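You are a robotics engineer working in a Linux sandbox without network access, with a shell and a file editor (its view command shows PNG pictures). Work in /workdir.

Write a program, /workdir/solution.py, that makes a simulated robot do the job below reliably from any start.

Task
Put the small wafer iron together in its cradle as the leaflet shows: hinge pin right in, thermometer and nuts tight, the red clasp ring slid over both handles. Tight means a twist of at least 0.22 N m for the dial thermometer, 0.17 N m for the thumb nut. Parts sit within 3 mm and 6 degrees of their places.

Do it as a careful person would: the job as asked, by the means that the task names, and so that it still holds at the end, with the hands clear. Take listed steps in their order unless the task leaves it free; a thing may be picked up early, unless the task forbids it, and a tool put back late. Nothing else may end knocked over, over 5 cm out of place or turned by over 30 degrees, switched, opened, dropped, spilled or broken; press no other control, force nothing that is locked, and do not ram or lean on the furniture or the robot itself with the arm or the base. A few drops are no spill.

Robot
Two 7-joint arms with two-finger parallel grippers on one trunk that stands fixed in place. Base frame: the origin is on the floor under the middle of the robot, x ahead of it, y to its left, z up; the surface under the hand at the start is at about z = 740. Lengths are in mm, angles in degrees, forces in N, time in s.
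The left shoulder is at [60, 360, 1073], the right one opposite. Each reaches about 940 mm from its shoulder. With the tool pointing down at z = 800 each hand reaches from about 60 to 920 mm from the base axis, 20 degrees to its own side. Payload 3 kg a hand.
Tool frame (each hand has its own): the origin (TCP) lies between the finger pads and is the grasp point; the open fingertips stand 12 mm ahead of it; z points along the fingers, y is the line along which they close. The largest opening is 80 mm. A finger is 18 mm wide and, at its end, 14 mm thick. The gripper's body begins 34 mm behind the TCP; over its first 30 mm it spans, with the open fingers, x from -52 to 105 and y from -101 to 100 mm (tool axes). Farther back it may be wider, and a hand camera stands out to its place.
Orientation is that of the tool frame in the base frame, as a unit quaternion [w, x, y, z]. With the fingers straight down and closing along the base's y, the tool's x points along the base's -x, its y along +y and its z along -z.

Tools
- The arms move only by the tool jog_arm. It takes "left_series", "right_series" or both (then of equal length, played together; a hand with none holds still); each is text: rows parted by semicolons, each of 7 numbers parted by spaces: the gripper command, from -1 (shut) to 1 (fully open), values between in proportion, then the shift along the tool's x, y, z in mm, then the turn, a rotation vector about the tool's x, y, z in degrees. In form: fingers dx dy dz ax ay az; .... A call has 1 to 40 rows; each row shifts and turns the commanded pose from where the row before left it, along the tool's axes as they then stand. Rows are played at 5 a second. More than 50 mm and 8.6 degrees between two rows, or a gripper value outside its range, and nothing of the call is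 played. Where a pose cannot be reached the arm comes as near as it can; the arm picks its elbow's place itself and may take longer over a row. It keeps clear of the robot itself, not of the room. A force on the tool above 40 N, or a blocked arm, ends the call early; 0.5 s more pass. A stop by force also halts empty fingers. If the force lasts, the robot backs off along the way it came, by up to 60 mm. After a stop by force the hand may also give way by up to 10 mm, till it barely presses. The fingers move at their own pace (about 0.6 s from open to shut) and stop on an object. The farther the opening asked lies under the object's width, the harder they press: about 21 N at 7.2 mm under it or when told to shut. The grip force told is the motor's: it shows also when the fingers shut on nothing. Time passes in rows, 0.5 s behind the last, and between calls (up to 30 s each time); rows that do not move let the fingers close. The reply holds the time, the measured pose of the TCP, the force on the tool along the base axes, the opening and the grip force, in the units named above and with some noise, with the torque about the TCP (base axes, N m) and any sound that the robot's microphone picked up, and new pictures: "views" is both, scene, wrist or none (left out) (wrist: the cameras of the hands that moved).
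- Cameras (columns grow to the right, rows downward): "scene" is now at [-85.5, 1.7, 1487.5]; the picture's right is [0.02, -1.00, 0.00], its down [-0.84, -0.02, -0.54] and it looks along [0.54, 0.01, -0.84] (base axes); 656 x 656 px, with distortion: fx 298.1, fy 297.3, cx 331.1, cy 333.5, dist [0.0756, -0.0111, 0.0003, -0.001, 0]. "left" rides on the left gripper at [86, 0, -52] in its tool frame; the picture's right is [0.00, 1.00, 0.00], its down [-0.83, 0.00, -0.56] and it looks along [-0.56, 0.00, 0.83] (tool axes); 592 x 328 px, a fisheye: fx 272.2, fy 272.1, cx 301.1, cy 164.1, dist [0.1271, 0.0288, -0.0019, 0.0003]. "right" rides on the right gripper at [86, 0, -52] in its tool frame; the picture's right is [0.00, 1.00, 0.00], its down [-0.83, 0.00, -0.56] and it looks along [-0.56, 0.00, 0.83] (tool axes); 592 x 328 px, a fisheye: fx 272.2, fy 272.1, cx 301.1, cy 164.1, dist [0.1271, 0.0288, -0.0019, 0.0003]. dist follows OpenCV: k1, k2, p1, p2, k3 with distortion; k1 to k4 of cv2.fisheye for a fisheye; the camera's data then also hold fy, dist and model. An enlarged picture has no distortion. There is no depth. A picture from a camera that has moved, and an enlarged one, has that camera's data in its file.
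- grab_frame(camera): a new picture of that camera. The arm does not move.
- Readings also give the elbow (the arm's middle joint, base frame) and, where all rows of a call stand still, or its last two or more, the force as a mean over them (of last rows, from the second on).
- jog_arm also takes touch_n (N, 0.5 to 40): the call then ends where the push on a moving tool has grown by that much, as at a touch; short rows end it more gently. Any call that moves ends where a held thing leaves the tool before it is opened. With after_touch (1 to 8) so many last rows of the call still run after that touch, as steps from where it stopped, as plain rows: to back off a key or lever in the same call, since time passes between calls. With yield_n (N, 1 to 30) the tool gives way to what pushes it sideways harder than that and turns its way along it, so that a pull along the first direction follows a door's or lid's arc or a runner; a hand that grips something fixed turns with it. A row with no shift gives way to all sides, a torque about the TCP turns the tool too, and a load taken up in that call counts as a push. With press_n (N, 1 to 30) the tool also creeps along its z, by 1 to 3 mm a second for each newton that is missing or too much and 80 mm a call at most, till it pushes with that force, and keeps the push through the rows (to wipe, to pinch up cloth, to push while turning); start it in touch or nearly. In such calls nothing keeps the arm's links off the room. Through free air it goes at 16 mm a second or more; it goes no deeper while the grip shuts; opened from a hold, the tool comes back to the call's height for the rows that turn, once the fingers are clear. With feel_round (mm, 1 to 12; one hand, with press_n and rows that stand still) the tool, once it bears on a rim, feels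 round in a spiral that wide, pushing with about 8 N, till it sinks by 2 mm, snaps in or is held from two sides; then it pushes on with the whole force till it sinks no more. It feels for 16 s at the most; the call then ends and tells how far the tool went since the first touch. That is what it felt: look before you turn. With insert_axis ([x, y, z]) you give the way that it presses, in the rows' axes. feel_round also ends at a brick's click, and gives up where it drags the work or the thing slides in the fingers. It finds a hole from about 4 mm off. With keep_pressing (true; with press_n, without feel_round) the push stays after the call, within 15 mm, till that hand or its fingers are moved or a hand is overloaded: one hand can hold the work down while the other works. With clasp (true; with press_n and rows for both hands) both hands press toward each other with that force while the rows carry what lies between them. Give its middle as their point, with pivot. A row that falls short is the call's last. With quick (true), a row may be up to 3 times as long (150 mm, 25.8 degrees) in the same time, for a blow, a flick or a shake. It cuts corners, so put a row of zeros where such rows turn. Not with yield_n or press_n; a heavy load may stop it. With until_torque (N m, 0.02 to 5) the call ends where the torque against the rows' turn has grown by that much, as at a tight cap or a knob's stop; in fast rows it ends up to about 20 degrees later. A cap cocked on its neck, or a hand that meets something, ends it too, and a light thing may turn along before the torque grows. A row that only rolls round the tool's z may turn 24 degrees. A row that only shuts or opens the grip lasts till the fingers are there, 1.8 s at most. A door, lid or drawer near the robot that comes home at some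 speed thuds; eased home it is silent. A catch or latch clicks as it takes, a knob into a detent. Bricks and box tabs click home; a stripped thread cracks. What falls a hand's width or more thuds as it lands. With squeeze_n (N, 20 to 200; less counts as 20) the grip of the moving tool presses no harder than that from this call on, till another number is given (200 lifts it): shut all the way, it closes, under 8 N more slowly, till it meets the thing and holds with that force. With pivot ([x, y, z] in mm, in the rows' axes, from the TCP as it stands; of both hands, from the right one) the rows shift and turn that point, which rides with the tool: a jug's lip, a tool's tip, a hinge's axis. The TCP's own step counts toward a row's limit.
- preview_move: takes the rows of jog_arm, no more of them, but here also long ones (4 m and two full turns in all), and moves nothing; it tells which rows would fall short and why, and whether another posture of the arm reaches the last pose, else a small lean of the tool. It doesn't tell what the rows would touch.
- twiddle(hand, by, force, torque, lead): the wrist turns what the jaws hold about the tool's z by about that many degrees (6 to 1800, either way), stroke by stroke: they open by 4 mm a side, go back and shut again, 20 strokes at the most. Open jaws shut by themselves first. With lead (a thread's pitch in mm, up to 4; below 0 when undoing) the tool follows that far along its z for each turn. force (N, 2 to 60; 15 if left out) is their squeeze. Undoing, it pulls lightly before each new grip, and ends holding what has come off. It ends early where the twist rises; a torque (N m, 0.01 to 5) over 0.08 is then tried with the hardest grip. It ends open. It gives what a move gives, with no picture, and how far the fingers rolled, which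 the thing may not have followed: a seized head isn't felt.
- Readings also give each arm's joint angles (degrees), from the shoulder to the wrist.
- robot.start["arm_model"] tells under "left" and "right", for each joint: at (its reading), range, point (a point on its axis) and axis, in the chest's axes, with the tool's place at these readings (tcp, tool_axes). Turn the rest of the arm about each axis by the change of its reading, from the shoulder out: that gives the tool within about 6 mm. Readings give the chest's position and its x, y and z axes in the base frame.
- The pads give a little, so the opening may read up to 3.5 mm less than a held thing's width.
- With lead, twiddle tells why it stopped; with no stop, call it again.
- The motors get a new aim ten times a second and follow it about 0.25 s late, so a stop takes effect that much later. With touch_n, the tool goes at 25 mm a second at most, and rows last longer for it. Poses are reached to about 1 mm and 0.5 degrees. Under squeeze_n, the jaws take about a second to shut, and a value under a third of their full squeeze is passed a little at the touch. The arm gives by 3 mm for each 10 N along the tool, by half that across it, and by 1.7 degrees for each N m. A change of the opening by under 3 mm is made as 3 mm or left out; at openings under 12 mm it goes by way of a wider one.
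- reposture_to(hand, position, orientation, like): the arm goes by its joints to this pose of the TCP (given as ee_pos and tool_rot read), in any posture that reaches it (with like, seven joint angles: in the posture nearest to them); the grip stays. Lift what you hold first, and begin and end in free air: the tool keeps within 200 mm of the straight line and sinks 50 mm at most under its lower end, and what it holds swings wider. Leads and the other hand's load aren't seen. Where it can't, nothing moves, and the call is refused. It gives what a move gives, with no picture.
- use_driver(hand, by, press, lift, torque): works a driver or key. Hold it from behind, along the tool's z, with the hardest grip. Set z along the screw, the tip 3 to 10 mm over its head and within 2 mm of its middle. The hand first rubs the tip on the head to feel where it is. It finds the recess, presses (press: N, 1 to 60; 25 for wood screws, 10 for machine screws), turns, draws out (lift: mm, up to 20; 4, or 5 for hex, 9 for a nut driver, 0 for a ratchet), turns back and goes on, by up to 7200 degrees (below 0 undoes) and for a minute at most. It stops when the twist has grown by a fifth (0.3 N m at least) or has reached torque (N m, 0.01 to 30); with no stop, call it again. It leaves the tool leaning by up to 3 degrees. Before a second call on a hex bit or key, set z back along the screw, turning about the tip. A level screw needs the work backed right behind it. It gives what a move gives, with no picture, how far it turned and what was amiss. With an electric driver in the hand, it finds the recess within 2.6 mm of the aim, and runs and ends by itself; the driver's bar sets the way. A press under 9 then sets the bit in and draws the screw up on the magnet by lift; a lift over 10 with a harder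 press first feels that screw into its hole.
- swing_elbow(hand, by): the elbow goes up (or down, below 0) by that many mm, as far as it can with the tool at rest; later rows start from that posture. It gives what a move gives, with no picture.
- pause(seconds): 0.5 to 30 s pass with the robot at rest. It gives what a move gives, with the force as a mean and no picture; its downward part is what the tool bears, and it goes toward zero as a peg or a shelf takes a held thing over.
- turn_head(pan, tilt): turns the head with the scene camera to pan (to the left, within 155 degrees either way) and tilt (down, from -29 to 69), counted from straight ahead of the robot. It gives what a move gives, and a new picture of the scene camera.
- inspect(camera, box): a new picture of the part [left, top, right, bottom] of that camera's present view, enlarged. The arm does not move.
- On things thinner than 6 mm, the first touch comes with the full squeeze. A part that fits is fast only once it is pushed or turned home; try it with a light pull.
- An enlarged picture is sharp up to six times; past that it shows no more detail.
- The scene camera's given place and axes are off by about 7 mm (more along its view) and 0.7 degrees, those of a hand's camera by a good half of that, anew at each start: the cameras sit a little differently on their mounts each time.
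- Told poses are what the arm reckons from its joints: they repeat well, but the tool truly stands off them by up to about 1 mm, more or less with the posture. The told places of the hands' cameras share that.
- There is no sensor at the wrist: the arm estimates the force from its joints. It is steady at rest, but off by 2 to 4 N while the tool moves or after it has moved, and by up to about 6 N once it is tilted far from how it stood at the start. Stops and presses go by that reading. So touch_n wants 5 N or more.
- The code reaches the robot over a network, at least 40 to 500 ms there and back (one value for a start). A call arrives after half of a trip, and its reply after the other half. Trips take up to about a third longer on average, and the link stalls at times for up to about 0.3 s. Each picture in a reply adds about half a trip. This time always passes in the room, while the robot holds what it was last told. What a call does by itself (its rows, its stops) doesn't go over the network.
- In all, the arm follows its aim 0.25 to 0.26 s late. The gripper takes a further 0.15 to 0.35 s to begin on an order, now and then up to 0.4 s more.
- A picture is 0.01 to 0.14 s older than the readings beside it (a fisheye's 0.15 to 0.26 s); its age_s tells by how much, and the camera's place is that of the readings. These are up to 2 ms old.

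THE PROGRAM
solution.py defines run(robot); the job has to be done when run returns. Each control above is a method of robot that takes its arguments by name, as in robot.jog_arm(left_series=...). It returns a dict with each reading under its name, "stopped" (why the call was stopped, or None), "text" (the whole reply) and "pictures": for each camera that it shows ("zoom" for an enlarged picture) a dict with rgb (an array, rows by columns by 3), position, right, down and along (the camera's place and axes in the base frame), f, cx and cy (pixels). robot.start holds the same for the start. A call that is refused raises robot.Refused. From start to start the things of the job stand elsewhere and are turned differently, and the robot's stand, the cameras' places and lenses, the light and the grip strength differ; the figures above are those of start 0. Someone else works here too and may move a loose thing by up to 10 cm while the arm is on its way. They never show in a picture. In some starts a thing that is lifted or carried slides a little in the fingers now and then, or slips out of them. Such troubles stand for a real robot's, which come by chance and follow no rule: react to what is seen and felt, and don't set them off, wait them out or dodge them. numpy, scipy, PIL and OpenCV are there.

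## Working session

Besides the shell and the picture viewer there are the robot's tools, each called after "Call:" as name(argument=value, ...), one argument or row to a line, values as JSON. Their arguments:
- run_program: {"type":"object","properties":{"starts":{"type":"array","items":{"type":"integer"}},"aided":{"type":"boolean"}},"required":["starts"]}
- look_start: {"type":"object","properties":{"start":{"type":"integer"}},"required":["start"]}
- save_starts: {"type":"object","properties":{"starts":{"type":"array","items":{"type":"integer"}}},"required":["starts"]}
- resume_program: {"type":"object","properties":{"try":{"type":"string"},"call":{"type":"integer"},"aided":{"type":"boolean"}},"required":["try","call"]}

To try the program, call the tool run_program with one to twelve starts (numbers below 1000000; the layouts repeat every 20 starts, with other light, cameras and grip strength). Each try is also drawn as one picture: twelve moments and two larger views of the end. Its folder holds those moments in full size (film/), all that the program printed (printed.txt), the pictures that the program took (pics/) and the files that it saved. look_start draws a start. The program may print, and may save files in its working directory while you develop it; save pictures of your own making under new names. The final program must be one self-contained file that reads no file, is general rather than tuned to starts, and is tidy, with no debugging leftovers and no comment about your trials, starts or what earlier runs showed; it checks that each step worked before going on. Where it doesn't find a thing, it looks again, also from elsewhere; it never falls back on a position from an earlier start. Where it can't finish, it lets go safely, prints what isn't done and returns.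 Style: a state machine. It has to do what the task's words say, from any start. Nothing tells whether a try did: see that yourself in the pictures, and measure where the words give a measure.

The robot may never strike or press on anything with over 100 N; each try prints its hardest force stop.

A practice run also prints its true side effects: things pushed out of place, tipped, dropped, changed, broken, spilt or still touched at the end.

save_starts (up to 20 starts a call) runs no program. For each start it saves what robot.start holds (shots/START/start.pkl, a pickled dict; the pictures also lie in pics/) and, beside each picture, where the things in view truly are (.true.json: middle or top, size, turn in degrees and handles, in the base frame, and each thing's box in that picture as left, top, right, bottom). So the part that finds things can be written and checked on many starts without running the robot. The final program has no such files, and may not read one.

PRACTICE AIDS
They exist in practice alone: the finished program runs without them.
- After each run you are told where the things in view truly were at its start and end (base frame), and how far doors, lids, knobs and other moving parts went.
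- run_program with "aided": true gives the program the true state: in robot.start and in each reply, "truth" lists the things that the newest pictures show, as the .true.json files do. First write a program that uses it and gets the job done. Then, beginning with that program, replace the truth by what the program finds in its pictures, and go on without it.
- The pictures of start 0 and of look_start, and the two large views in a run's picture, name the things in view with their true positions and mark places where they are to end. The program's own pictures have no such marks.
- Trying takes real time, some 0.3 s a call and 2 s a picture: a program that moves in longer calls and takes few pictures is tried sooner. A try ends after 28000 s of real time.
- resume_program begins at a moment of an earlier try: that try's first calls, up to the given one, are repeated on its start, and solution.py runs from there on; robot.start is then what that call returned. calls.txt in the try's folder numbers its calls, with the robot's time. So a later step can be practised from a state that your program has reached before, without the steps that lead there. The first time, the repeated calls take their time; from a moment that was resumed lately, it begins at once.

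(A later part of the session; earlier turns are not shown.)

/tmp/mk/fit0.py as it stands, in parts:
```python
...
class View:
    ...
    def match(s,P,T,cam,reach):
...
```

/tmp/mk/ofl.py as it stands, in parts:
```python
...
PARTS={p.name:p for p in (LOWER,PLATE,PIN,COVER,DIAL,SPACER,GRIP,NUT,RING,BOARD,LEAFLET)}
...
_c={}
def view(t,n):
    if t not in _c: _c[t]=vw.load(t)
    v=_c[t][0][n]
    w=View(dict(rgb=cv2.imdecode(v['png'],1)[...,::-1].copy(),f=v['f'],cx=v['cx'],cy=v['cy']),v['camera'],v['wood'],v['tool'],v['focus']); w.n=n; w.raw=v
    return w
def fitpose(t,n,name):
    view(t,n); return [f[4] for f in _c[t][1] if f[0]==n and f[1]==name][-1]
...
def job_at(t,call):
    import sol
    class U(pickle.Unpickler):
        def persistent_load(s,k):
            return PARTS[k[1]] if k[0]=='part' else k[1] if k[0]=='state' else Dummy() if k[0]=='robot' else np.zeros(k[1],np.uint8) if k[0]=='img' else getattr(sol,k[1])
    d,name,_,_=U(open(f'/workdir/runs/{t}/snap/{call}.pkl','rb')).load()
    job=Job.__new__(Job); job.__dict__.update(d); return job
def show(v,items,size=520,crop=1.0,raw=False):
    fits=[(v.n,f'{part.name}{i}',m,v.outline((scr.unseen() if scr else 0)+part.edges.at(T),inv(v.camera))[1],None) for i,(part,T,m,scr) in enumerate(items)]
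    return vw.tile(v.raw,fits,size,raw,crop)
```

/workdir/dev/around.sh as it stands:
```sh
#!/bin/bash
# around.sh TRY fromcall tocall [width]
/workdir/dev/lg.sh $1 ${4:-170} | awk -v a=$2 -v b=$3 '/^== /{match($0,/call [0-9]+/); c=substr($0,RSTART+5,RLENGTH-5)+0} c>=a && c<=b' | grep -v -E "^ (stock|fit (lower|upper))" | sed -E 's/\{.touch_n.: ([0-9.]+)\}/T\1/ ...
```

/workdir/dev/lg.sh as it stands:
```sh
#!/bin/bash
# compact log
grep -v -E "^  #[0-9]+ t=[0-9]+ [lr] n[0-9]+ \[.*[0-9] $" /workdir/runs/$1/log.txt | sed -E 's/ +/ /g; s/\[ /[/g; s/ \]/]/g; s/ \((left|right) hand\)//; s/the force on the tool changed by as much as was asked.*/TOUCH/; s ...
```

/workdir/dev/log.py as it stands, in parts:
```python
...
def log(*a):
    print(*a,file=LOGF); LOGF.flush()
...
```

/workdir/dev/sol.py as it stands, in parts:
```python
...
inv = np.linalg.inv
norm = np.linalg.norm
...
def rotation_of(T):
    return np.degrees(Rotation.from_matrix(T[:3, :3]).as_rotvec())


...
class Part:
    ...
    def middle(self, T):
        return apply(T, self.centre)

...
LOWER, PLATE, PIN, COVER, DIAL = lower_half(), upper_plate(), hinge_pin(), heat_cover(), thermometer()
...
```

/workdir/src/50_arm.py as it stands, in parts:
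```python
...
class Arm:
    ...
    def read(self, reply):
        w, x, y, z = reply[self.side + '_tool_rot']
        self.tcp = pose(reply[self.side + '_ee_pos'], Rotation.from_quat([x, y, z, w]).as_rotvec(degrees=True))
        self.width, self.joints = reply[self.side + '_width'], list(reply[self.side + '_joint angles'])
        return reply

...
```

View /tmp/m.png

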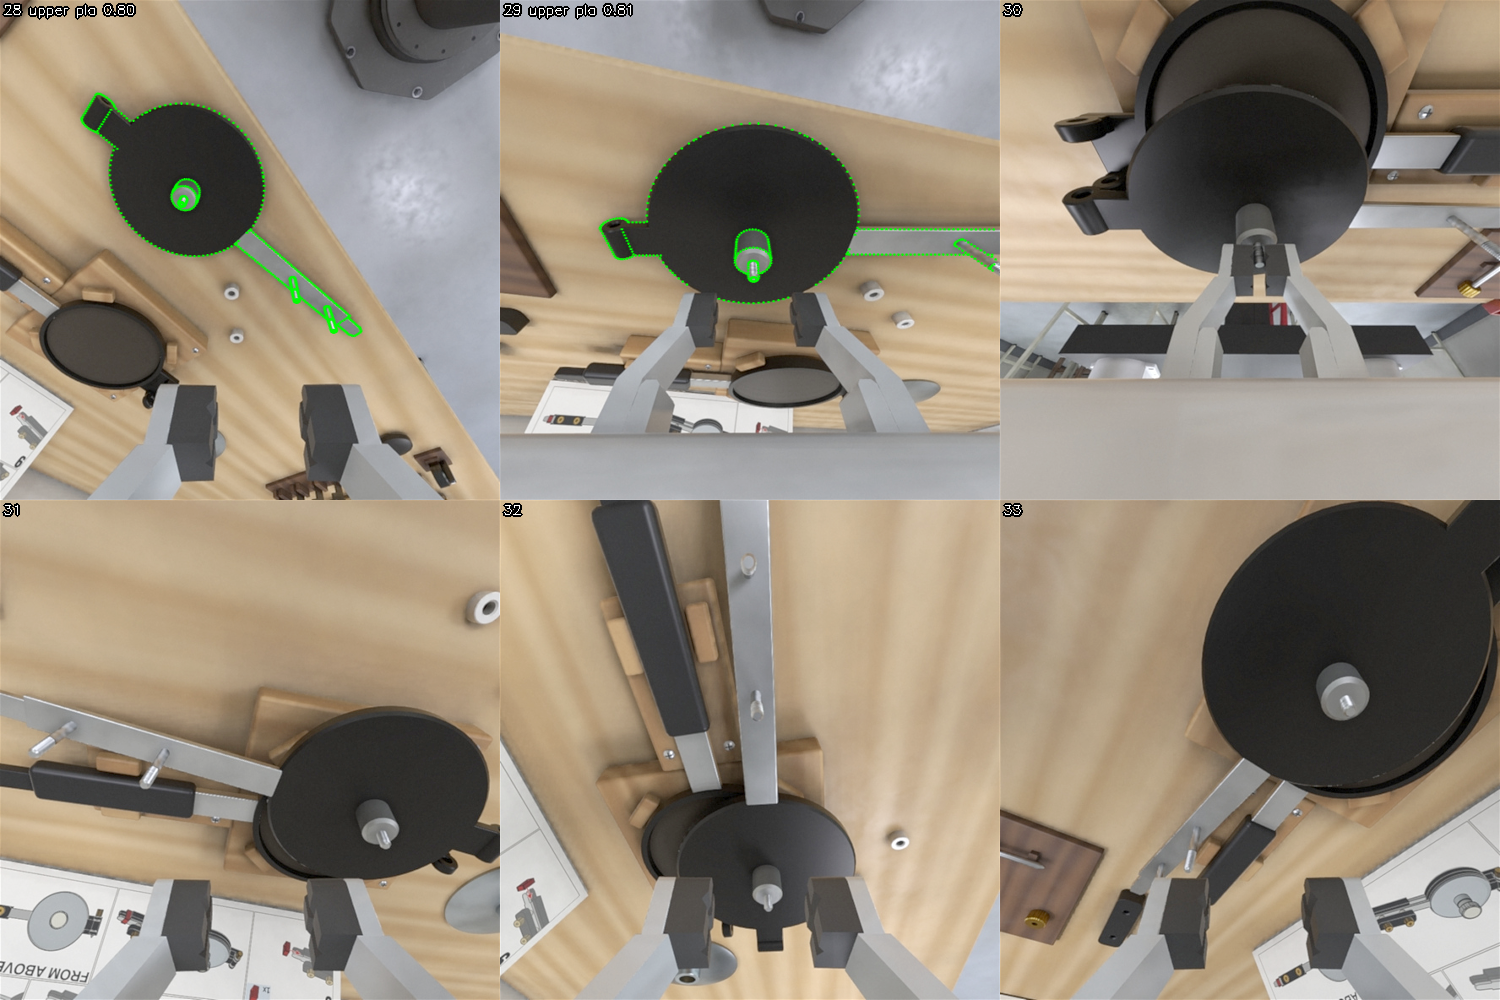

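```bash
cd /workdir; grep -A16 "== carry hinge pin" runs/034_start111/log.txt | cut -c1-230; python3 dev/vw.py 034_start111 36-40 46 -c 3 -s 600
```

```text
== carry hinge pin (call 134)
  #136 t=256 r n21 [697.8  75.  841.4] err [ 0.28 -0.01 -0.92] [ 0.3 -0.2 -0.2] F [0.1 0.8 0.3] J [ 53  58 -22  68  -2  54  41] w 14.4 25.2 
    gauge hinge pin [37] [ 2.3 -0.3  3. ] [0.  6.4 0.6] 0.73
    track lower half [38] [-0.3   0.35  0.  ] [ 0.01 -0.    0.71] 0.62 0.2s
    fit lower half [38] [ 0.03 -0.03 -0.    0.    0.   -0.  ] 0.65
  #139 t=260 r n11 [642.2  70.6 793.1] err [-0.39  0.17 -0.1 ] [-0.   0.1 -0.1] F [-0.6  0.   0.7] J [ 61  54 -26  88  -8  36  49] w 14.4 25.3 
    gauge hinge pin [39] [ 0.1 -0.1 -0.1] [0.  0.1 0.3] 0.75
  #141 t=262 r n2 [646.1  70.8 793.2] err [0.43 0.36 0.05] [ 0.   0.  -0.4] F [-0.1 -0.1 -0.4] J [ 61  54 -26  88  -8  36  48] w 14.4 24.6 
  #142 t=263 r n3 [645.8  70.4 793.7] err [ 0.13 -0.04  0.55] [ 0.   0.  -0.4] F [0.  0.2 1.1] J [ 61  54 -26  88  -8  36  48] w 14.4 24.9 
  #143 t=265 r n3 [645.8  70.6 793.2] err [0.13 0.16 0.05] [ 0.   0.  -0.4] F [0.4 0.5 1.1] J [ 61  54 -26  88  -8  36  48] w 14.4 24.7 
== push hinge pin (call 143)
  #144 t=267 r n45 {'touch_n': 14} [653.3  71.4 792.6] err [-59.37   0.05  -0.55] [-0.2  0.4 -0.1] F [-1.5  0.6  0. ] J [ 60  55 -25  86  -8  37  47] w 14.4 24.8 stopped in row 10 (right hand): the force on the tool changed by as 
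  #145 t=272 r n40 {'touch_n': 20} [683.4  72.3 794.1] err [-29.27   0.95   0.95] [-0.  -0.   0.1] F [-1.5  0.8  1.5] J [ 56  59 -24  78  -7  40  45] w 0.0 19.2 stopped in row 21 (right hand): the held thing left the tool; the com
!! trouble the hinge pin stuck 19 mm short
== recover hinge pin (call 145)
  #148 t=276 r n1 [683.2  71.9 794.1] err [ 0.  -0.1  0. ] [-0. -0.  0.] F [-0.9  0.7  1.8] J [ 56  59 -24  78  -7  40  45] w 22.1 0.1 
  #149 t=278 r n6 [666.7  82.9 834.2] err [ 0.15  0.34 -0.35] [0. 0. 0.] F [-0.4  0.   1.3] J [ 59  53 -25  82  -8  42  46] w 22.1 0.1 
```

View /tmp/m.png

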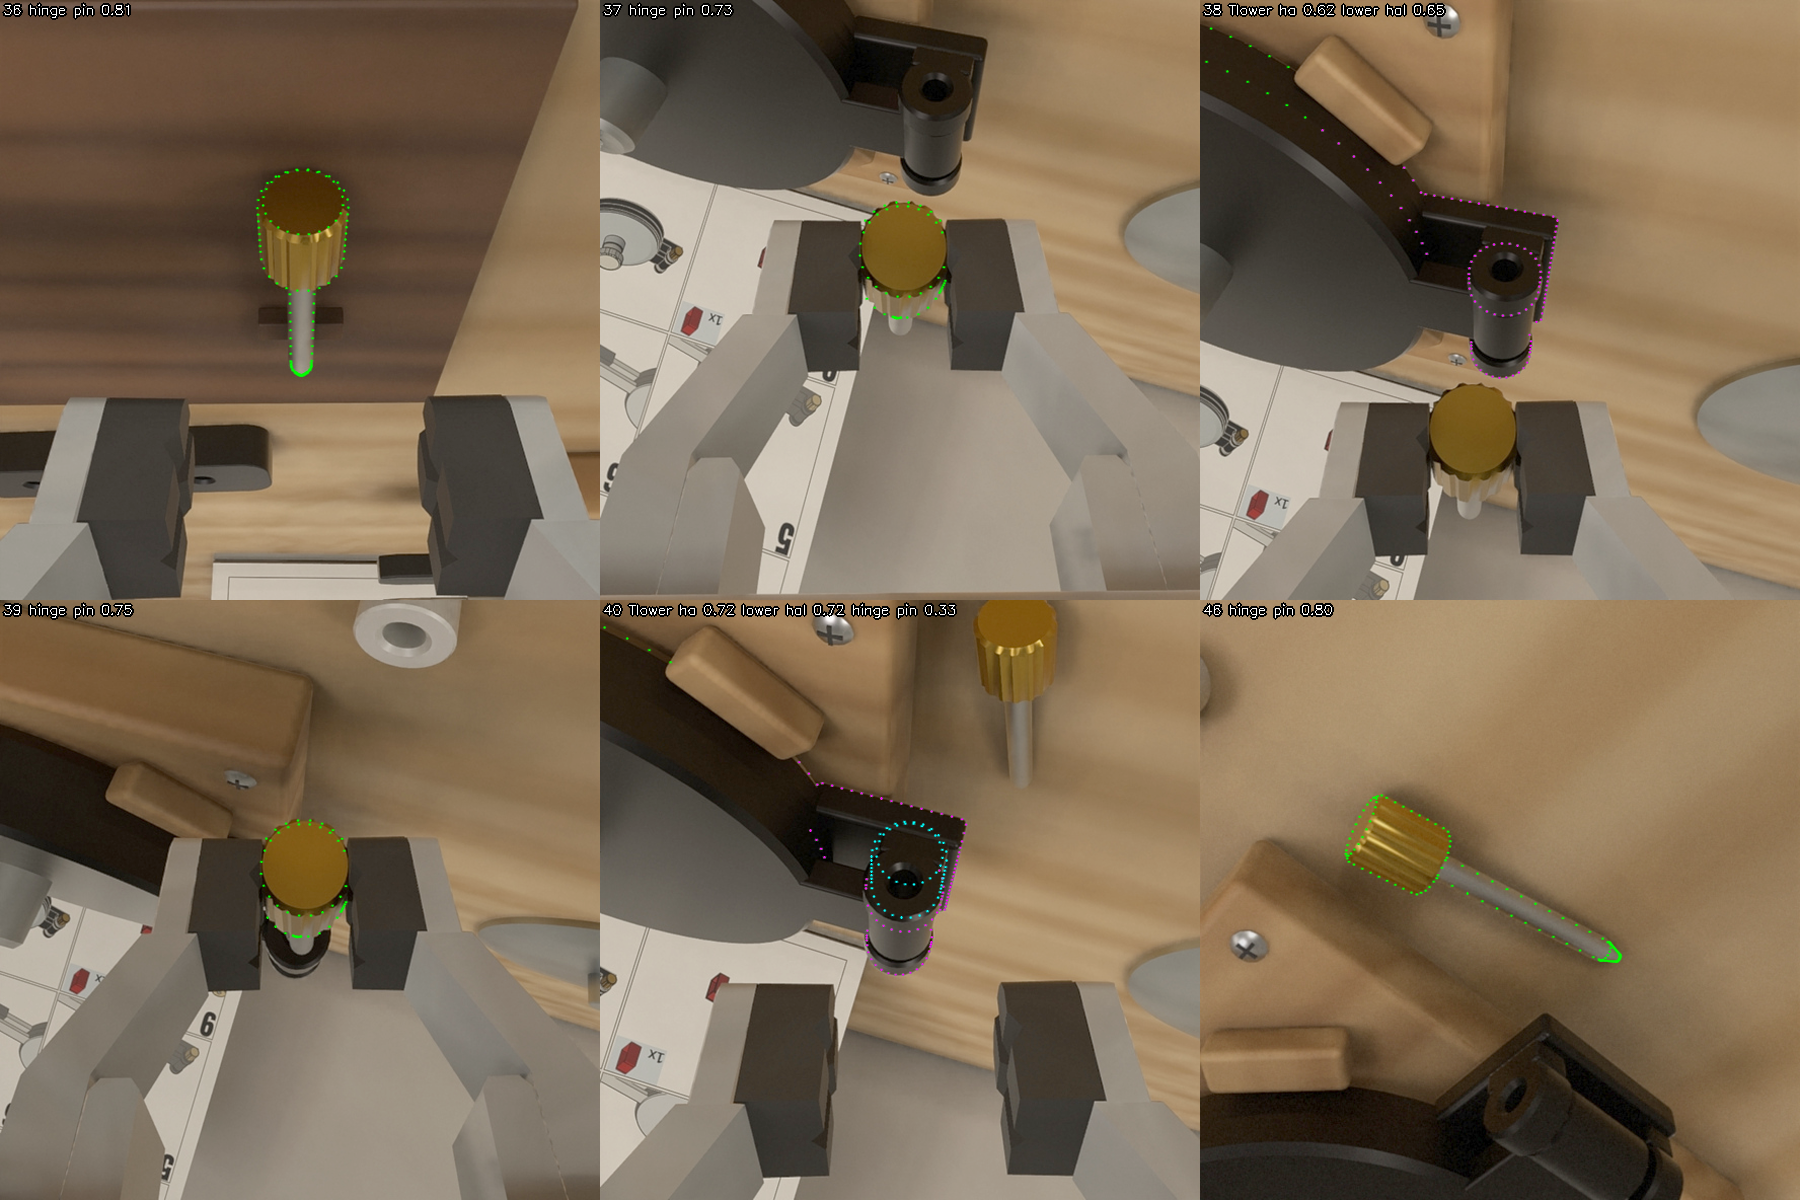

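```bash
cd /workdir; for d in runs/03[0124]_*; do echo -n "$(basename $d): "; grep -E "plan hinge pin|gauge hinge pin|== push hinge|touch_n': (14|20)\}" $d/log.txt | awk '/plan hinge/{match($0,/sw \[[^]]*\]/); sw=substr($0,RSTART,RLENGTH)} /gauge hinge/{sub(/.*gauge hinge pin /,""); printf "%s %s | ", sw, $0; g=1} /touch_n/{if(g){match($0,/err \[[^]]*\]/); printf "%s ", substr($0,RSTART,RLENGTH); n++; if(n>=2) g=0}}' | sed 's/  */ /g' | cut -c1-250; echo; done; cat dev/ofl.py
```

```text
030_start52: sw [-0. -0.] [35] [ 0. -0.3 0.8] [0. 0.5 0.1] 0.81 | err [-6.85 0.32 -0.07] err [ 0.48 -1.22 10.49] 

030_start53: sw [-0. 0.] [28] [-0. -0.6 0.4] [0. 0.1 0.4] 0.88 | err [-6.85 -0.01 -0.46] err [-0.28 -0.23 12.68] 

030_start54: sw [-0. -0.] [32] [0. 0.1 0.4] [ 0. 0. -0.3] 0.72 | err [-5.7 0.12 -0.42] err [ 0.3 -0.04 13.56] 

030_start55: sw [-0. -0.] [28] [ 0.1 -0.3 0.4] [0. 0. 0.] 0.78 | err [-7.8 -0.34 -0.8 ] err [ 0.49 -0.48 9.23] 

030_start56: sw [-0. -0.] [31] [-0.1 -0.7 0.3] [ 0. -0.1 0.2] 0.75 | err [-8.88 -0.28 0.08] err [ 0.53 -0.5 10.46] 

030_start57: sw [-0. -0.] [32] [ 0. -0.3 0.3] [-0. 0.1 0.1] 0.75 | sw [-0. -0.] [34] [-0. 0.1 -0. ] [-0. 0. -0.1] 0.71 | sw [-0. -0.] [40] [-0.8 -0.8 0.7] [ 0. -0.7 0.8] 0.79 | sw [-0. -0.] [42] [ 0.1 0.2 -0. ] [ 0. 0.1 -0.2] 0.73 | err [-7.32 -0.2 -0.48] err [-1

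030_start58: sw [-0. -0.] [36] [ 0. -0.4 0.5] [ 0. 0.1 -0.1] 0.82 | err [-7.5 -0.35 -0.2 ] err [ 0.28 -0.81 14.79] 

030_start59: sw [-0. -0.] [32] [-0. -0.2 0.4] [-0. -0. 0.5] 0.81 | err [-5.52 0.94 -0.81] err [ 0.34 -0.02 12.97] 

030_start66: 
030_start67: sw [-0. -0.] [38] [-0.2 -0.4 0.1] [0. 0.4 0.1] 0.85 | err [-10.81 0.08 0.21] err [-6.15 -0.5 -0.33] 

030_start70: sw [-0. -0.] [33] [ 0.1 -0.3 0.6] [0. 0.4 0. ] 0.79 | err [-5.86 -0.27 -0.19] err [ 0.13 -0.37 27.61] 

030_start71: sw [ -0. -15.] [37] [ 0.1 -0.2 0.4] [ 0. -0.5 0.3] 0.63 | err [-6.45 -0.25 -1.09] 

031_start57: sw [-0. -0.] [32] [ 0.6 -0.2 -3.5] [ 0. -7. -0.1] 0.57 | err [-59.78 1.34 -0.62] err [-59.68 -0.06 -0.72] sw [-0. -0.] [34] [ 0.7 -0. 2.5] [-0. 5.6 0. ] 0.75 | sw [-0. -0.] [40] [ 0.1 -0.4 0.8] [-0. 0.8 0.2] 0.64 | err [-10.58 0.94 0.46] 

031_start66: sw [-0. 6.] [42] [ 0.5 -0.6 -0.1] [-0. -0.2 -0.4] 0.73 | err [-7.71 0.23 -0.45] err [-0.12 -0.28 11.47] 

031_start70: sw [-0. -0.] [45] [0.2 0.2 0.6] [ 0. 0. -0.1] 0.73 | err [-7.17 1.02 -0.22] err [-11. -0.35 -0.42] 

031_start71: sw [ -0. -15.] [85] [ 0.1 -0.3 0.2] [0. 0.1 0.4] 0.62 | err [-7.71 0.65 -0.89] err [-12.18 0.2 0.75] 

031_start80: sw [-0. 0.] [32] [ 0.2 -0.4 0.6] [ 0. -0.3 0.4] 0.79 | err [-7.7 0.8 -0.08] err [ 1.07 0.9 11.97] 

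031_start81: sw [-0. 6.] [37] [0.2 0.1 0.5] [ 0. -0.2 0. ] 0.74 | err [-8.24 0.38 -0.59] err [-0.01 -0.05 13.17] 

031_start82: sw [-0. -0.] [28] [0.2 0.2 0.3] [ 0. -0.1 -0.4] 0.72 | err [-7.33 -0.23 -0.71] err [-10.51 -0.49 -0.23] 

031_start83: sw [-0. -1.] [28] [-0. 0. 0.3] [ 0. 0.5 -0.2] 0.73 | err [-7.75 0.65 -0.13] err [-8.55 0.19 -0.49] 

031_start84: sw [-0. -0.] [39] [0.3 0.3 0.5] [ 0. -0.2 -0.6] 0.62 | err [-6.97 0.52 -0.59] err [ 0.99 -0.05 15.54] 

031_start85: sw [-0. 6.] [37] [ 0.2 -0.1 0.9] [ 0. 0.3 -0.3] 0.73 | err [-8.26 0.4 -0.29] err [ 0.75 -0.17 10.3 ] 

031_start88: sw [-0. -0.] [39] [-0. 0.3 0.2] [ 0. 0.2 -0.6] 0.62 | err [-4.96 0.6 -0.05] err [0.31 0.18 9.17] 

031_start89: sw [-0. -0.] [32] [ 0.1 -0.2 0.6] [0. 0.2 0.3] 0.71 | err [-7.67 0.45 -0.03] err [-0.54 0.46 13.75] 

032_start86: sw [-0. -0.] [28] [ 0.2 -0.4 0.6] [ 0. -0.2 0.4] 0.84 | err [-7.98 0.82 -0.31] err [ 0.61 -0.26 9.55] 

032_start87: sw [-0. -0.] [33] [-0.1 -0.3 0.5] [0. 0.1 0. ] 0.73 | err [-7.72 0.47 -0.14] err [-0.04 0.31 13.3 ] 

032_start90: sw [-0. -0.] [28] [ 0.1 -0. 0.3] [ 0. 0.1 -0.1] 0.78 | err [-7.76 0.6 -0.48] err [-8.73 -0.45 -0.01] 

032_start91: sw [ -0. -15.] [37] [0.2 0.2 0.7] [-0. -0. -0.2] 0.69 | err [-7.71 0.08 -1.15] err [ 1. -0.48 10.38] 

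032_start92: sw [-0. -0.] [31] [ 0.1 -0.3 0.3] [0. 0.1 0.1] 0.78 | err [-6.82 0.55 -0.29] err [ 0.37 0.03 10.11] 

032_start93: sw [-0. -0.] [28] [ 0.2 -0.6 0.5] [0. 0.1 0.6] 0.69 | err [-7.61 0.18 -0.43] 

032_start94: sw [-0. -0.] [28] [ 0.1 -0.1 0.6] [ 0. -0.2 0.3] 0.75 | err [-7.44 0.33 -0.76] err [ 0.79 0.29 19.04] 

032_start95: sw [-0. 0.] [28] [ 0.1 -0.6 0.5] [ 0. -0.4 0.7] 0.76 | err [-7.13 -0.38 -0.75] err [ 0.08 -0.05 10.44] 

032_start96: sw [-0. -0.] [31] [0.3 0.3 0.5] [ 0. -0.2 -0.4] 0.73 | err [-5.33 0.25 -0.88] err [0.76 0.06 9.21] 

032_start97: sw [-0. -0.] [32] [ 0.2 -0.1 0.9] [0. 0.2 0.2] 0.69 | err [-7.13 0.35 -0.57] err [ 0.11 0.35 18.57] 

032_start98: sw [-0. -0.] [32] [0.1 0.1 0.3] [0. 0.1 0.2] 0.78 | err [-7.4 0.44 -0.64] err [ 0.55 -1.08 9.34] 

032_start99: sw [-0. -0.] [32] [0. 0.2 1.2] [0. 0.4 0.1] 0.85 | err [-7.22 0.54 -0.46] err [ 0.23 -0.44 9.09] 

034_start100: sw [-0. -0.] [28] [0.1 0. 0. ] [ 0. -0.3 -0.1] 0.7 | err [-8.19 0.14 -0.25] err [-9.99 0.18 0.76] 

034_start101: sw [-0. -0.] [32] [ 0.1 -0.1 0.4] [ 0. -0.1 -0. ] 0.66 | err [-7.84 0.97 -0.25] 

034_start102: sw [-0. -0.] [28] [0. 0.2 0.6] [ 0. 0.2 -0.8] 0.68 | err [-8.46 0.08 -0.49] err [-10.44 0.4 1.03] 

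034_start103: sw [-0. -0.] [28] [0.9 0.1 0.5] [ 0. 1.1 -0.5] 0.79 | err [-6.53 0.62 0.18] err [-5.45 -0.04 -0.09] 

034_start104: sw [-0. -0.] [33] [ 1.9 -0.3 9.3] [-0. 16.2 0.3] 0.64 | sw [-0. -0.] [35] [-2.6 -0. -8.7] [ 0. -16.3 0.1] 0.62 | err [-6.65 0.59 -0.74] err [-9.14 1.03 0.39] 

034_start105: sw [-0. -0.] [32] [0.1 0.1 0.3] [-0. 0.1 -0.3] 0.73 | err [-7.21 -0.19 -0.46] err [-9.37 0. -0.24] 

034_start106: sw [-0. 0.] [29] [-0. 0. 0.7] [ 0. 0.2 -0.3] 0.87 | err [-8.03 0.76 -0.25] err [-8.78 -0.14 1.07] 

034_start107: sw [-0. 6.] [33] [ 1.2 -0.2 2.7] [-0. 3.4 0.1] 0.66 | sw [-0. 6.] [35] [-1.3 -0.4 0.8] [ 0. -0.3 0.4] 0.78 | err [-7.94 0.92 -0.26] err [-0.03 -0.15 9.56] 

034_start108: sw [-0. -0.] [40] [ 0.1 -0.1 3.1] [-0. 3.6 -0.2] 0.71 | sw [-0. -0.] [42] [-0.1 -0.4 -0.1] [0. 0. 0.5] 0.72 | err [-7.96 0.38 -0.63] err [-10.41 0.1 0.4 ] 

034_start111: sw [ -0. -15.] [37] [ 2.3 -0.3 3. ] [0. 6.4 0.6] 0.73 | sw [ -0. -15.] [39] [ 0.1 -0.1 -0.1] [0. 0.1 0.3] 0.75 | err [-59.37 0.05 -0.55] err [-29.27 0.95 0.95] 

034_start91: 
034_start93: sw [-0. 0.] [28] [ 0.1 -0.4 0.3] [ 0. -0.2 0.1] 0.71 | err [-6.91 0.47 -0.34] err [ 0.84 -0.57 9.75] 

# offline helpers on logged runs
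import sys,pickle,cv2,numpy as np,time
sys.path.insert(0,'/workdir/dev')
from sol import *
import vw
np.set_printoptions(precision=2,suppress=True,linewidth=200)
PARTS={p.name:p for p in (LOWER,PLATE,PIN,COVER,DIAL,SPACER,GRIP,NUT,RING,BOARD,LEAFLET)}
def pp(T): return f'{T[:3,3].round(1)} r{rotation_of(T).round(1)}'
_c={}
def view(t,n):
    if t not in _c: _c[t]=vw.load(t)
    v=_c[t][0][n]
    w=View(dict(rgb=cv2.imdecode(v['png'],1)[...,::-1].copy(),f=v['f'],cx=v['cx'],cy=v['cy']),v['camera'],v['wood'],v['tool'],v['focus']); w.n=n; w.raw=v
    return w
def fitpose(t,n,name):
    view(t,n); return [f[4] for f in _c[t][1] if f[0]==n and f[1]==name][-1]
class Dummy: n=0
def job_at(t,call):
    import sol
    class U(pickle.Unpickler):
        def persistent_load(s,k):
            return PARTS[k[1]] if k[0]=='part' else k[1] if k[0]=='state' else Dummy() if k[0]=='robot' else np.zeros(k[1],np.uint8) if k[0]=='img' else getattr(sol,k[1])
    d,name,_,_=U(open(f'/workdir/runs/{t}/snap/{call}.pkl','rb')).load()
    job=Job.__new__(Job); job.__dict__.update(d); return job
def show(v,items,size=520,crop=1.0,raw=False):
    fits=[(v.n,f'{part.name}{i}',m,v.outline((scr.unseen() if scr else 0)+part.edges.at(T),inv(v.camera))[1],None) for i,(part,T,m,scr) in enumerate(items)]
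    return vw.tile(v.raw,fits,size,raw,crop)
```

```bash
cd /workdir; dev/around.sh 034_start101 150 195 260; grep -n "best thermometer" runs/034_start101/log.txt
```

```text
== grasp thermometer @153
 fit thermometer [45] [-0.72 -0.58 -0.08 -0. 0. 0.] 0.8
 #158 t=290 r n13 T8 [751.6 -284.3 763.1] err [-0.26 -0.59 -0.23] [0.1 -0. 0.3] F [2. -0.3 1.2] J [-8 49 14 99 0 22 -45] w 57.1 0.1 
== carry thermometer @160
 #162 t=296 r n17 [730.5 -250. 862.] err [136.27 -220.81 -4.03] [0.1 0. -25.7] F [1.1 0.2 0.9] J [-8 35 18 107 1 28 -44] w 0.0 20.1 the held thing left the tool
!! trouble the part has slipped out of the fingers
== recover thermometer @162
== search thermometer @166
== choose thermometer @169
 plan thermometer 0.0s right 0.1 open 57 take [694. -249. 764.] yaw 45 sw [0. -0.] put [595. -27. 834.] yaw 75 sw [0. -0.]
== measure thermometer @169
 best thermometer [48, 49] [703.1 -248.2 741.5] z [-0.3 -0.03 0.95] 0.29 of [0.29] 
!! trouble the thermometer is not where it was
== recover thermometer @178
== search thermometer @180
== choose thermometer @183
 plan thermometer 0.0s right 0.1 open 57 take [693. -250. 764.] yaw 46 sw [0. -0.] put [595. -27. 834.] yaw 75 sw [0. -0.]
== measure thermometer @183
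 best thermometer [52, 53] [703.1 -248.2 741.1] z [-0.31 -0.02 0.95] 0.31 of [0.31] 
!! trouble the thermometer is not where it was
== recover thermometer @192
== search thermometer @194
151:    best thermometer [43, 44] [ 753.6 -282.1  751.9] z [-0.01  0.    1.  ] 0.72 of [0.72] 
175:    best thermometer [48, 49] [ 703.1 -248.2  741.5] z [-0.3  -0.03  0.95] 0.29 of [0.29] 
188:    best thermometer [52, 53] [ 703.1 -248.2  741.1] z [-0.31 -0.02  0.95] 0.31 of [0.31] 
201:    best thermometer [56, 57] [ 703.  -248.   741.3] z [-0.31 -0.03  0.95] 0.3 of [0.29] 
214:    best thermometer [60, 61] [ 702.1 -248.4  742.2] z [-0.27 -0.04  0.96] 0.3 of [0.28] 
227:    best thermometer [64, 65] [ 702.8 -248.   741.3] z [-0.3  -0.03  0.95] 0.3 of [0.29] 
```

```bash
cd /workdir; python3 dev/vw.py 034_start101 46-49 -c 4 -s 450; cp /tmp/m.png /tmp/m1.png; grep -B1 -A3 "== grasp heat cover" runs/034_start103/log.txt | cut -c1-200; grep "best heat cover" runs/034_start103/log.txt
```

```text
    best heat cover [32, 33] [616.7 279.  750.6] z [-0. -0.  1.] 0.77 of [0.76] 
== grasp heat cover (call 109)
  #111 t=213 l n16 [617.1 279.  807.9] err [ 0.38 -0.    0.3 ] [-0.1  0.1  0.2] F [-0.6  0.5  1.1] J [-42  42  49 120 -50  41 -19] w 45.6 0.1 
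    fit heat cover [34] [-0.53  0.1  -0.24 -0.    0.   -0.  ] 0.32
!! trouble the heat cover has been moved
--
    best heat cover [37, 38] [616.7 279.1 750.5] z [-0. -0.  1.] 0.75 of [0.75] 
== grasp heat cover (call 128)
  #130 t=242 l n22 [616.9 279.1 807.2] err [ 0.19  0.03 -0.4 ] [ 0.1 -0.2  0. ] F [-1.3  0.3  1.4] J [-46  47  54 120 -57  45 -60] w 45.6 0.0 
    fit heat cover [39] [-0.15  0.74 -0.2   0.    0.    0.  ] 0.34
!! trouble the heat cover has been moved
--
    best heat cover [42, 43] [616.5 279.1 750.8] z [-0. -0.  1.] 0.79 of [0.79] 
== grasp heat cover (call 147)
  #149 t=268 l n6 [615.9 278.6 807.5] err [-0.62 -0.53 -0.1 ] [-0.1 -0.   0.1] F [-1.3 -0.6  0.5] J [-30  35  36 122 -36  34  63] w 45.6 0.0 
    fit heat cover [44] [-0.27 -0.95 -0.26 -0.    0.    0.  ] 0.37
!! trouble the heat cover has been moved
--
    best heat cover [47, 48] [616.7 279.2 750.5] z [-0. -0.  1.] 0.74 of [0.74] 
== grasp heat cover (call 166)
  #168 t=295 l n12 [616.4 279.  807.7] err [-0.32 -0.18  0.1 ] [ 0.2  0.2 -0. ] F [-0.7 -1.3  1.1] J [-38  39  45 121 -46  39   9] w 45.6 0.0 
    fit heat cover [49] [-0.81 -0.49 -0.26 -0.    0.    0.  ] 0.43
  #170 t=297 l n3 [616.1 279.  794.6] err [0.19 0.31 0.26] [ 0.2  0.2 -0. ] F [-0.1 -0.1  0.9] J [-36  41  43 120 -47  38  10] w 45.6 0.1 
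    best heat cover [32, 33] [616.7 279.  750.6] z [-0. -0.  1.] 0.77 of [0.76] 
    best heat cover [37, 38] [616.7 279.1 750.5] z [-0. -0.  1.] 0.75 of [0.75] 
    best heat cover [42, 43] [616.5 279.1 750.8] z [-0. -0.  1.] 0.79 of [0.79] 
    best heat cover [47, 48] [616.7 279.2 750.5] z [-0. -0.  1.] 0.74 of [0.74] 
    best heat cover [52] [593.8  75.3 798.1] z [-0.   -0.01  1.  ] 0.77 of [0.77 0.77 0.77] [-0.3  0.7]
```

View /tmp/m1.png

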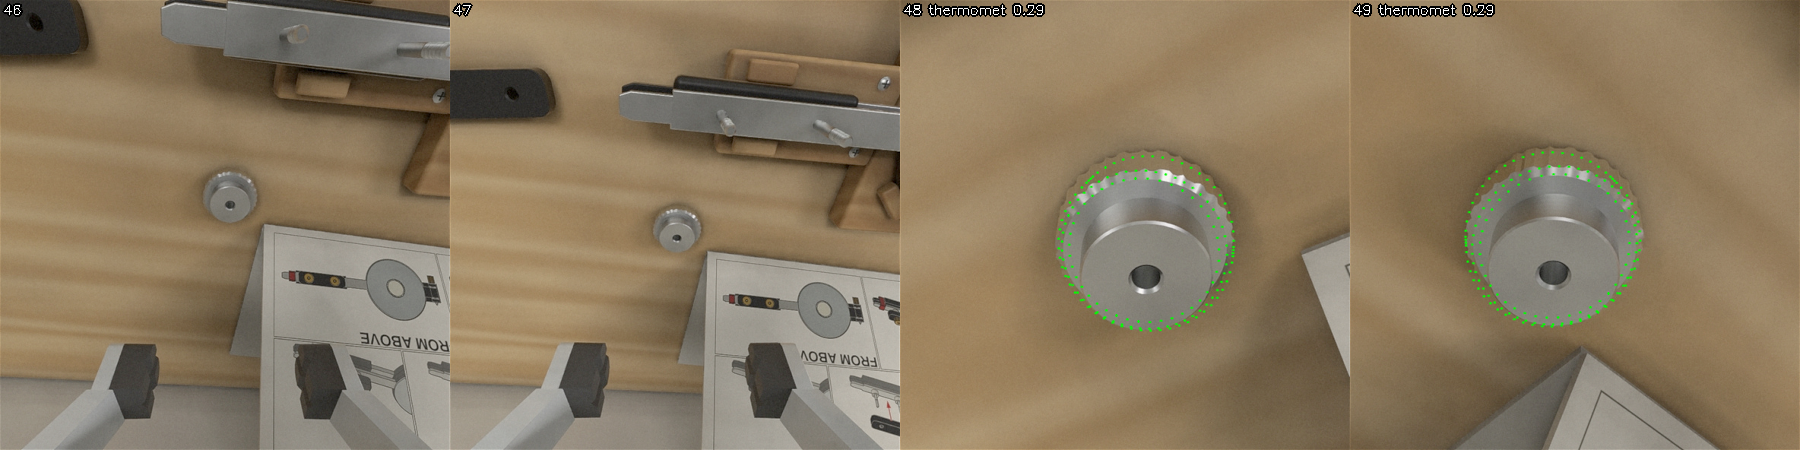

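```bash
cd /workdir; cat > dev/drops.py <<'EOF'
import glob,re,numpy as np
for f in sorted(glob.glob('/workdir/runs/0[23]*/log.txt')):
    L=open(f).read().split('\n'); state=''; t0=p0=None
    for i,l in enumerate(L):
        if l.startswith('== '): state=l[3:].split(' (')[0]
        m=re.match(r'\s+#(\d+) t=(\d+) \w n\d+ (\{.*?\} )?\[([^]]*)\]',l)
        if m:
            p=np.array(m[4].split(),float); t=int(m[2])
            if state.startswith('grasp') and "'touch_n': 8" in l: t0,p0=t,p
            if 'left the tool' in l and p0 is not None:
                nxt=next((x.strip() for x in L[i:] if x.strip().startswith('best')),'')
                print(f.split('/')[3],state,'dt',t-t0,'from',p0.round(),'at',p.round(),'dist',np.linalg.norm(p-p0).round(),'|',nxt[5:95])
        if 'slipped in the fingers' in l: print(f.split('/')[3],state,'IN FINGERS')
EOF
python3 dev/drops.py | cut -c1-230; ls runs | wc -l; ls runs/0[23]*/log.txt | wc -l
```

```text
026_start22 grasp handle grip dt 3 from [ 575. -353.  754.] at [ 576. -353.  780.] dist 26.0 | handle grip [95, 96] [ 575.4 -353.2  746.5] z [-0.  0.  1.] 0.88 of []
026_start23 grasp thermometer dt 4 from [ 555. -270.  764.] at [ 555. -270.  790.] dist 26.0 | thermometer [44, 45] [ 553.9 -268.6  751.8] z [-0.02 -0.    1.  ] 0.81 of []
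026_start24 carry heat cover dt 5 from [555. 346. 763.] at [554. 338. 860.] dist 97.0 | heat cover [49, 50] [554.5 344.6 751.3] z [-0.02 -0.01  1.  ] 0.42 of []
026_start25 carry upper plate IN FINGERS
026_start25 carry upper plate IN FINGERS
029_start40 set_down thumb nut dt 4 from [595. -73. 828.] at [505. -38. 863.] dist 103.0 | thumb nut [98, 99] [ 457.3 -249.4  753.7] z [-0.01  0.01  1.  ] 0.93 of [0.93 0.93 0.93]
029_start48 carry heat cover dt 6 from [578. 509. 762.] at [578. 482. 861.] dist 102.0 | heat cover [44, 45] [578.9 508.6 751.5] z [-0.  0.  1.] 0.75 of [0.75]
029_start48 carry clasp ring dt 7 from [ 378. -332.  761.] at [ 535. -104.  824.] dist 284.0 | clasp ring [106, 107] [ 474.  -115.7  747.1] z [-0.2  -0.27  0.94] 0.51 of [0.51 0.51 0.5 
030_start54 carry handle grip dt 6 from [ 705. -428.  755.] at [ 704. -428.  846.] dist 91.0 | handle grip [70, 71] [ 702.4 -428.7  746.6] z [-0. -0.  1.] 0.9 of [0.9]
030_start55 carry thumb nut dt 6 from [ 526. -366.  758.] at [ 620. -215.  846.] dist 198.0 | thumb nut [83, 84] [ 580.  -217.6  745.8] z [-0.01  0.    1.  ] 0.91 of [0.91 0.91 0.9 ]
030_start55 grasp thumb nut dt 4 from [ 578. -220.  757.] at [ 577. -220.  782.] dist 25.0 | thumb nut [88, 89] [ 583.5 -223.7  746. ] z [-0.01 -0.01  1.  ] 0.92 of [0.92 0.92 0.92]
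030_start70 grasp hinge pin dt 3 from [ 468. -171.  762.] at [ 468. -171.  787.] dist 24.0 | hinge pin [30, 31] [ 497.  -170.9  755. ] z [0.99 0.1  0.  ] 0.87 of [0.84]
031_start66 carry hinge pin dt 5 from [513.  43. 756.] at [573.  93. 830.] dist 107.0 | hinge pin [39, 40] [531.   75.6 745.4] z [ 0.67 -0.73 -0.11] 0.7 of [0.69]
031_start70 carry upper plate dt 4 from [519. 243. 766.] at [519. 242. 856.] dist 90.0 | upper plate [35, 36] [520.3 164.6 764.9] z [-0.  0.  1.] 0.8 of [0.8]
031_start82 carry spacer IN FINGERS
032_start87 carry clasp ring dt 8 from [ 592. -430.  761.] at [ 743. -214.  820.] dist 269.0 | clasp ring [102, 103] [ 726.8 -260.7  745.2] z [-0.02  0.16  0.99] 0.6 of [0.51 0.47 0.46]
032_start95 grasp heat cover dt 4 from [699. 253. 762.] at [700. 252. 787.] dist 25.0 | heat cover [37, 38] [699.7 253.4 750.9] z [ 0. -0.  1.] 0.82 of [0.82]
032_start97 carry handle grip dt 5 from [ 570. -257.  754.] at [ 573. -214.  860.] dist 115.0 | handle grip [70, 71] [ 577.4 -254.8  746.7] z [0. 0. 1.] 0.92 of [0.92]
032_start97 carry thumb nut dt 6 from [ 472. -201.  763.] at [ 556. -122.  840.] dist 138.0 | thumb nut [93, 94] [515.7 -97.6 751.1] z [0.79 0.62 0.  ] 0.99 of [0.99 0.99 0.99]
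034_start101 carry thermometer dt 6 from [ 752. -284.  763.] at [ 730. -250.  862.] dist 107.0 | thermometer [48, 49] [ 703.1 -248.2  741.5] z [-0.3  -0.03  0.95] 0.29 of [0.29]
034_start104 grasp upper plate dt 4 from [328. 347. 766.] at [328. 347. 792.] dist 26.0 | upper plate [23, 24] [342.2 265.5 765.8] z [0. 0. 1.] 0.8 of [0.8]
034_start107 carry heat cover dt 6 from [740. 373. 763.] at [740. 216. 860.] dist 185.0 | heat cover [43, 44] [739.8 252.9 751.1] z [-0. -0.  1.] 0.71 of [0.71]
034_start111 push hinge pin dt 25 from [ 528. -316.  764.] at [683.  72. 794.] dist 419.0 | hinge pin [40] [739.9  69.7 784.9] z [ 1.   -0.01 -0.  ] 0.33 of [0.33 0.29 0.29] [-1.6  0
034_start91 carry upper plate IN FINGERS
100
74
```

```bash
cd /workdir; cat > dev/g4.py <<'EOF'
from ofl import *
cases=[('031_start57',32),('031_start57',34),('034_start104',33),('034_start104',35),('034_start107',33),('034_start108',40),('034_start111',37),('031_start71',85)]
tiles=[]
for t,n in cases:
    v=view(t,n); T=fitpose(t,n,'hinge pin')
    tiles.append(show(v,[(PIN,T,0,None)],450,0.6))
cv2.imwrite('/tmp/m.png',np.vstack([np.hstack(tiles[:4]),np.hstack(tiles[4:])]))
EOF
cd dev; python3 g4.py
```

```text
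(no output)
```

View /tmp/m.png

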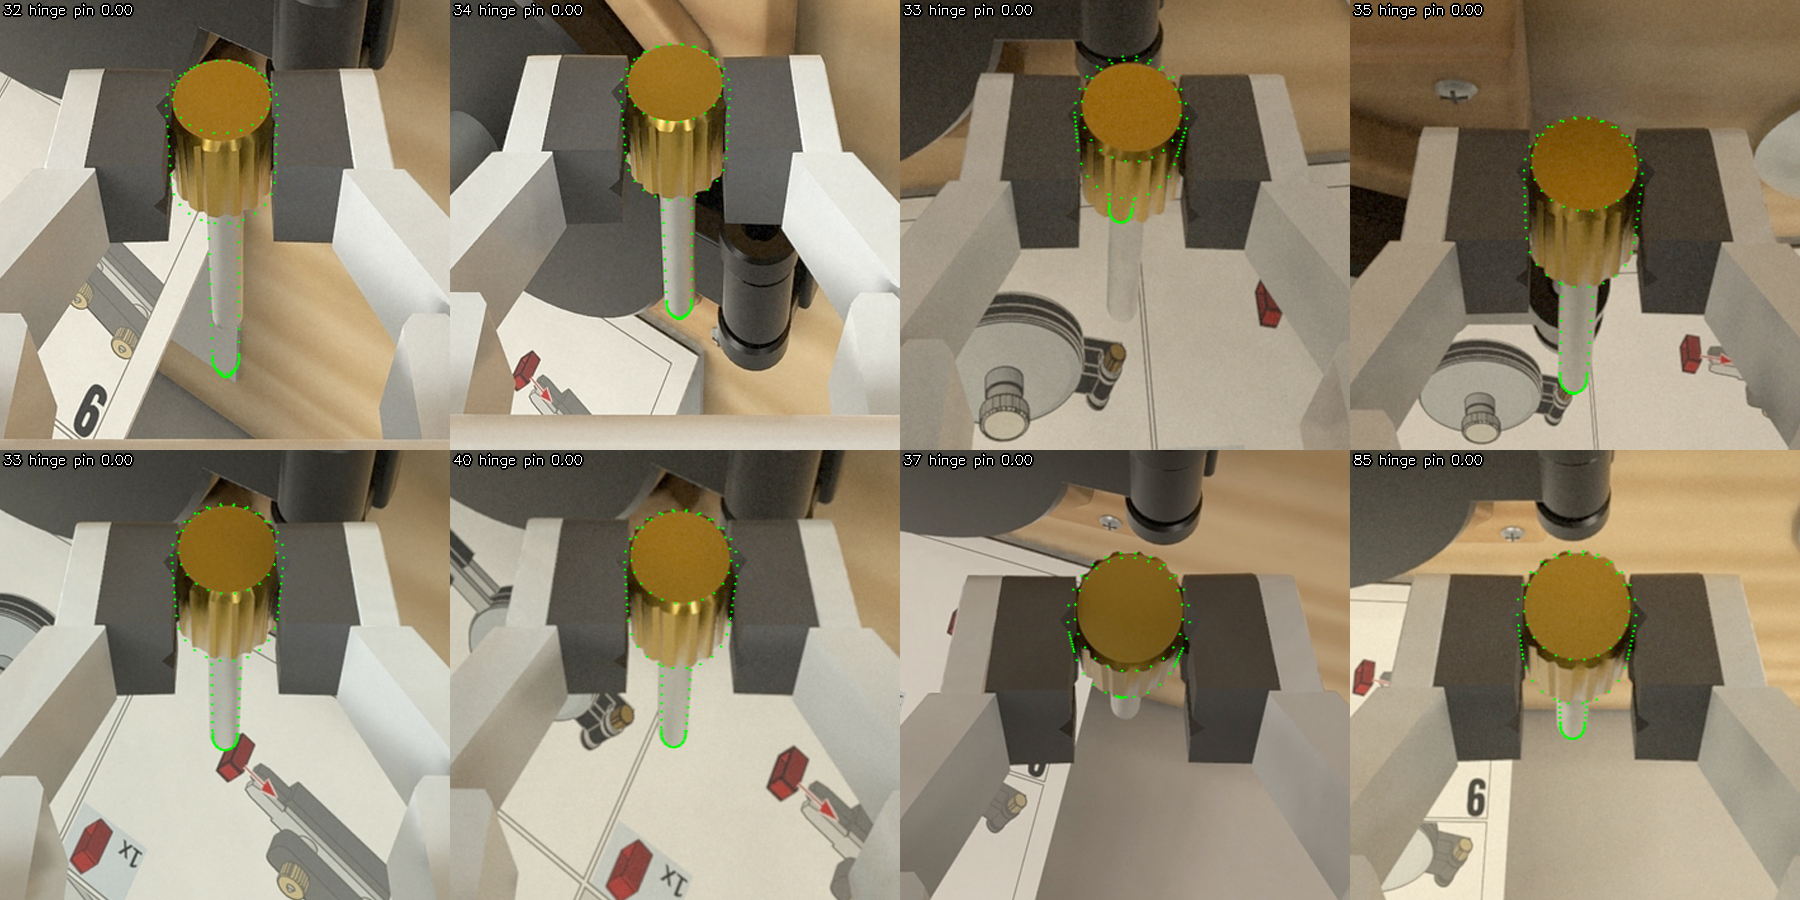

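```bash
cd /workdir/dev; cat > g5.py <<'EOF'
# dataset of gauges
from ofl import *
import glob,re,ofl
D=[]
for f in sorted(glob.glob('/workdir/runs/03[0124]_*/log.txt')):
    t=f.split('/')[3]; call=None
    for l in open(f):
        m=re.match(r'== (\w+) .*\(call (\d+)\)',l)
        if m: state,call,k=m[1],int(m[2]),0
        m=re.match(r'\s+#\d+ .* w ([\d.]+) ',l)
        if m: width=float(m[1])
        m=re.match(r'\s+gauge (.*) \[(\d+)\]',l)
        if m and state=='carry':
            try: job=job_at(t,call)
            except Exception as e: print(t,call,e); continue
            n=int(m[2]); v=view(t,n); T=fitpose(t,n,m[1])
            D.append(dict(t=t,n=n,k=k,call=call,part=m[1],held=job.held,mount=job.arm.mount,width=width,raw=v.raw,res=inv(v.tool)@T)); k+=1
    ofl._c.clear()
pickle.dump(D,open('/tmp/gauges.pkl','wb')); print(len(D))
import collections
print(collections.Counter(d['part'] for d in D))
for d in D:
    P=PARTS[d['part']]; s=P.middle(d['res'])-P.middle(d['held']); r=rotation_of(d['res']@inv(d['held']))
    if norm(s)>2 or norm(r)>2.5: print(d['t'],d['n'],d['k'],d['part'],s.round(1),r.round(1))
EOF
time python3 g5.py
```

```text
449
Counter({'spacer': 85, 'thumb nut': 84, 'hinge pin': 55, 'upper plate': 50, 'heat cover': 45, 'thermometer': 44, 'handle grip': 43, 'clasp ring': 43})
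030_start54 73 0 handle grip [ 0.1 -0.1  4. ] [-0.  -0.1  0.1]
030_start55 101 0 clasp ring [0.5 0.3 2. ] [0.  0.6 0.1]
030_start56 92 0 clasp ring [0.8 0.6 3.3] [0.  1.3 0. ]
030_start70 47 0 thermometer [-0.6  0.1 -6.7] [ 0.2 10.  -0.3]
030_start70 49 0 thermometer [ 3.1 -0.   7.7] [-0.2 14.3  0.4]
030_start70 88 0 thumb nut [0.2 0.4 2.3] [ 0.1 -0.1  0. ]
031_start57 32 0 hinge pin [ 0.6 -0.2 -3.5] [ 0.  -7.  -0.1]
031_start57 34 0 hinge pin [ 0.7 -0.   2.5] [-0.   5.6  0. ]
031_start66 60 0 thermometer [ 0.2 -0.1  5.5] [-0.   0.1  0. ]
031_start66 82 0 handle grip [ 3.1 -0.   1.7] [0.  3.1 0.1]
031_start70 81 0 handle grip [-0.1 -0.   2. ] [-0.   0.1  0.1]
031_start82 105 0 clasp ring [-0.6  0.   0.8] [ 0.  -2.6 -0. ]
031_start84 100 0 clasp ring [1.2 0.  3.7] [-0.   2.1  0. ]
032_start87 25 0 upper plate [-0.1 -0.2  4.3] [-0.1  0.  -0.1]
032_start87 27 1 upper plate [-0.2 -0.4  4.3] [-0.2 -0.1 -0.2]
032_start87 105 0 clasp ring [-1.3  0.   3. ] [ 0.1 -0.5 -0.3]
032_start87 107 1 clasp ring [-1.2  0.   2.9] [ 0.2 -0.  -0.5]
032_start95 99 0 clasp ring [-0.2  0.   0.4] [-0.  -2.6  0. ]
032_start97 73 0 handle grip [0.3 0.2 3.1] [ 0.  -0.1 -0.1]
032_start97 75 1 handle grip [0.2 0.2 3.3] [ 0.  -0.2 -0.1]
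034_start104 33 0 hinge pin [ 1.9 -0.3  9.3] [-0.  16.2  0.3]
034_start106 21 0 upper plate [-0.4 -0.2  3.7] [-0.1  0.3 -0.1]
034_start106 23 1 upper plate [-0.4 -0.2  3.7] [-0.1  0.2 -0.2]
034_start107 33 0 hinge pin [ 1.2 -0.2  2.7] [-0.   3.4  0.1]
034_start107 35 1 hinge pin [-0.1 -0.5  3.5] [0.  3.2 0.5]
034_start108 40 0 hinge pin [ 0.1 -0.1  3.1] [-0.   3.6 -0.2]
034_start108 42 1 hinge pin [-0.  -0.5  3. ] [-0.   3.6  0.2]
034_start111 37 0 hinge pin [ 2.3 -0.3  3. ] [0.  6.4 0.6]
034_start111 39 1 hinge pin [ 2.4 -0.4  3. ] [0.  6.5 0.8]
real	0m13.032s
user	0m10.774s
sys	0m2.323s
```

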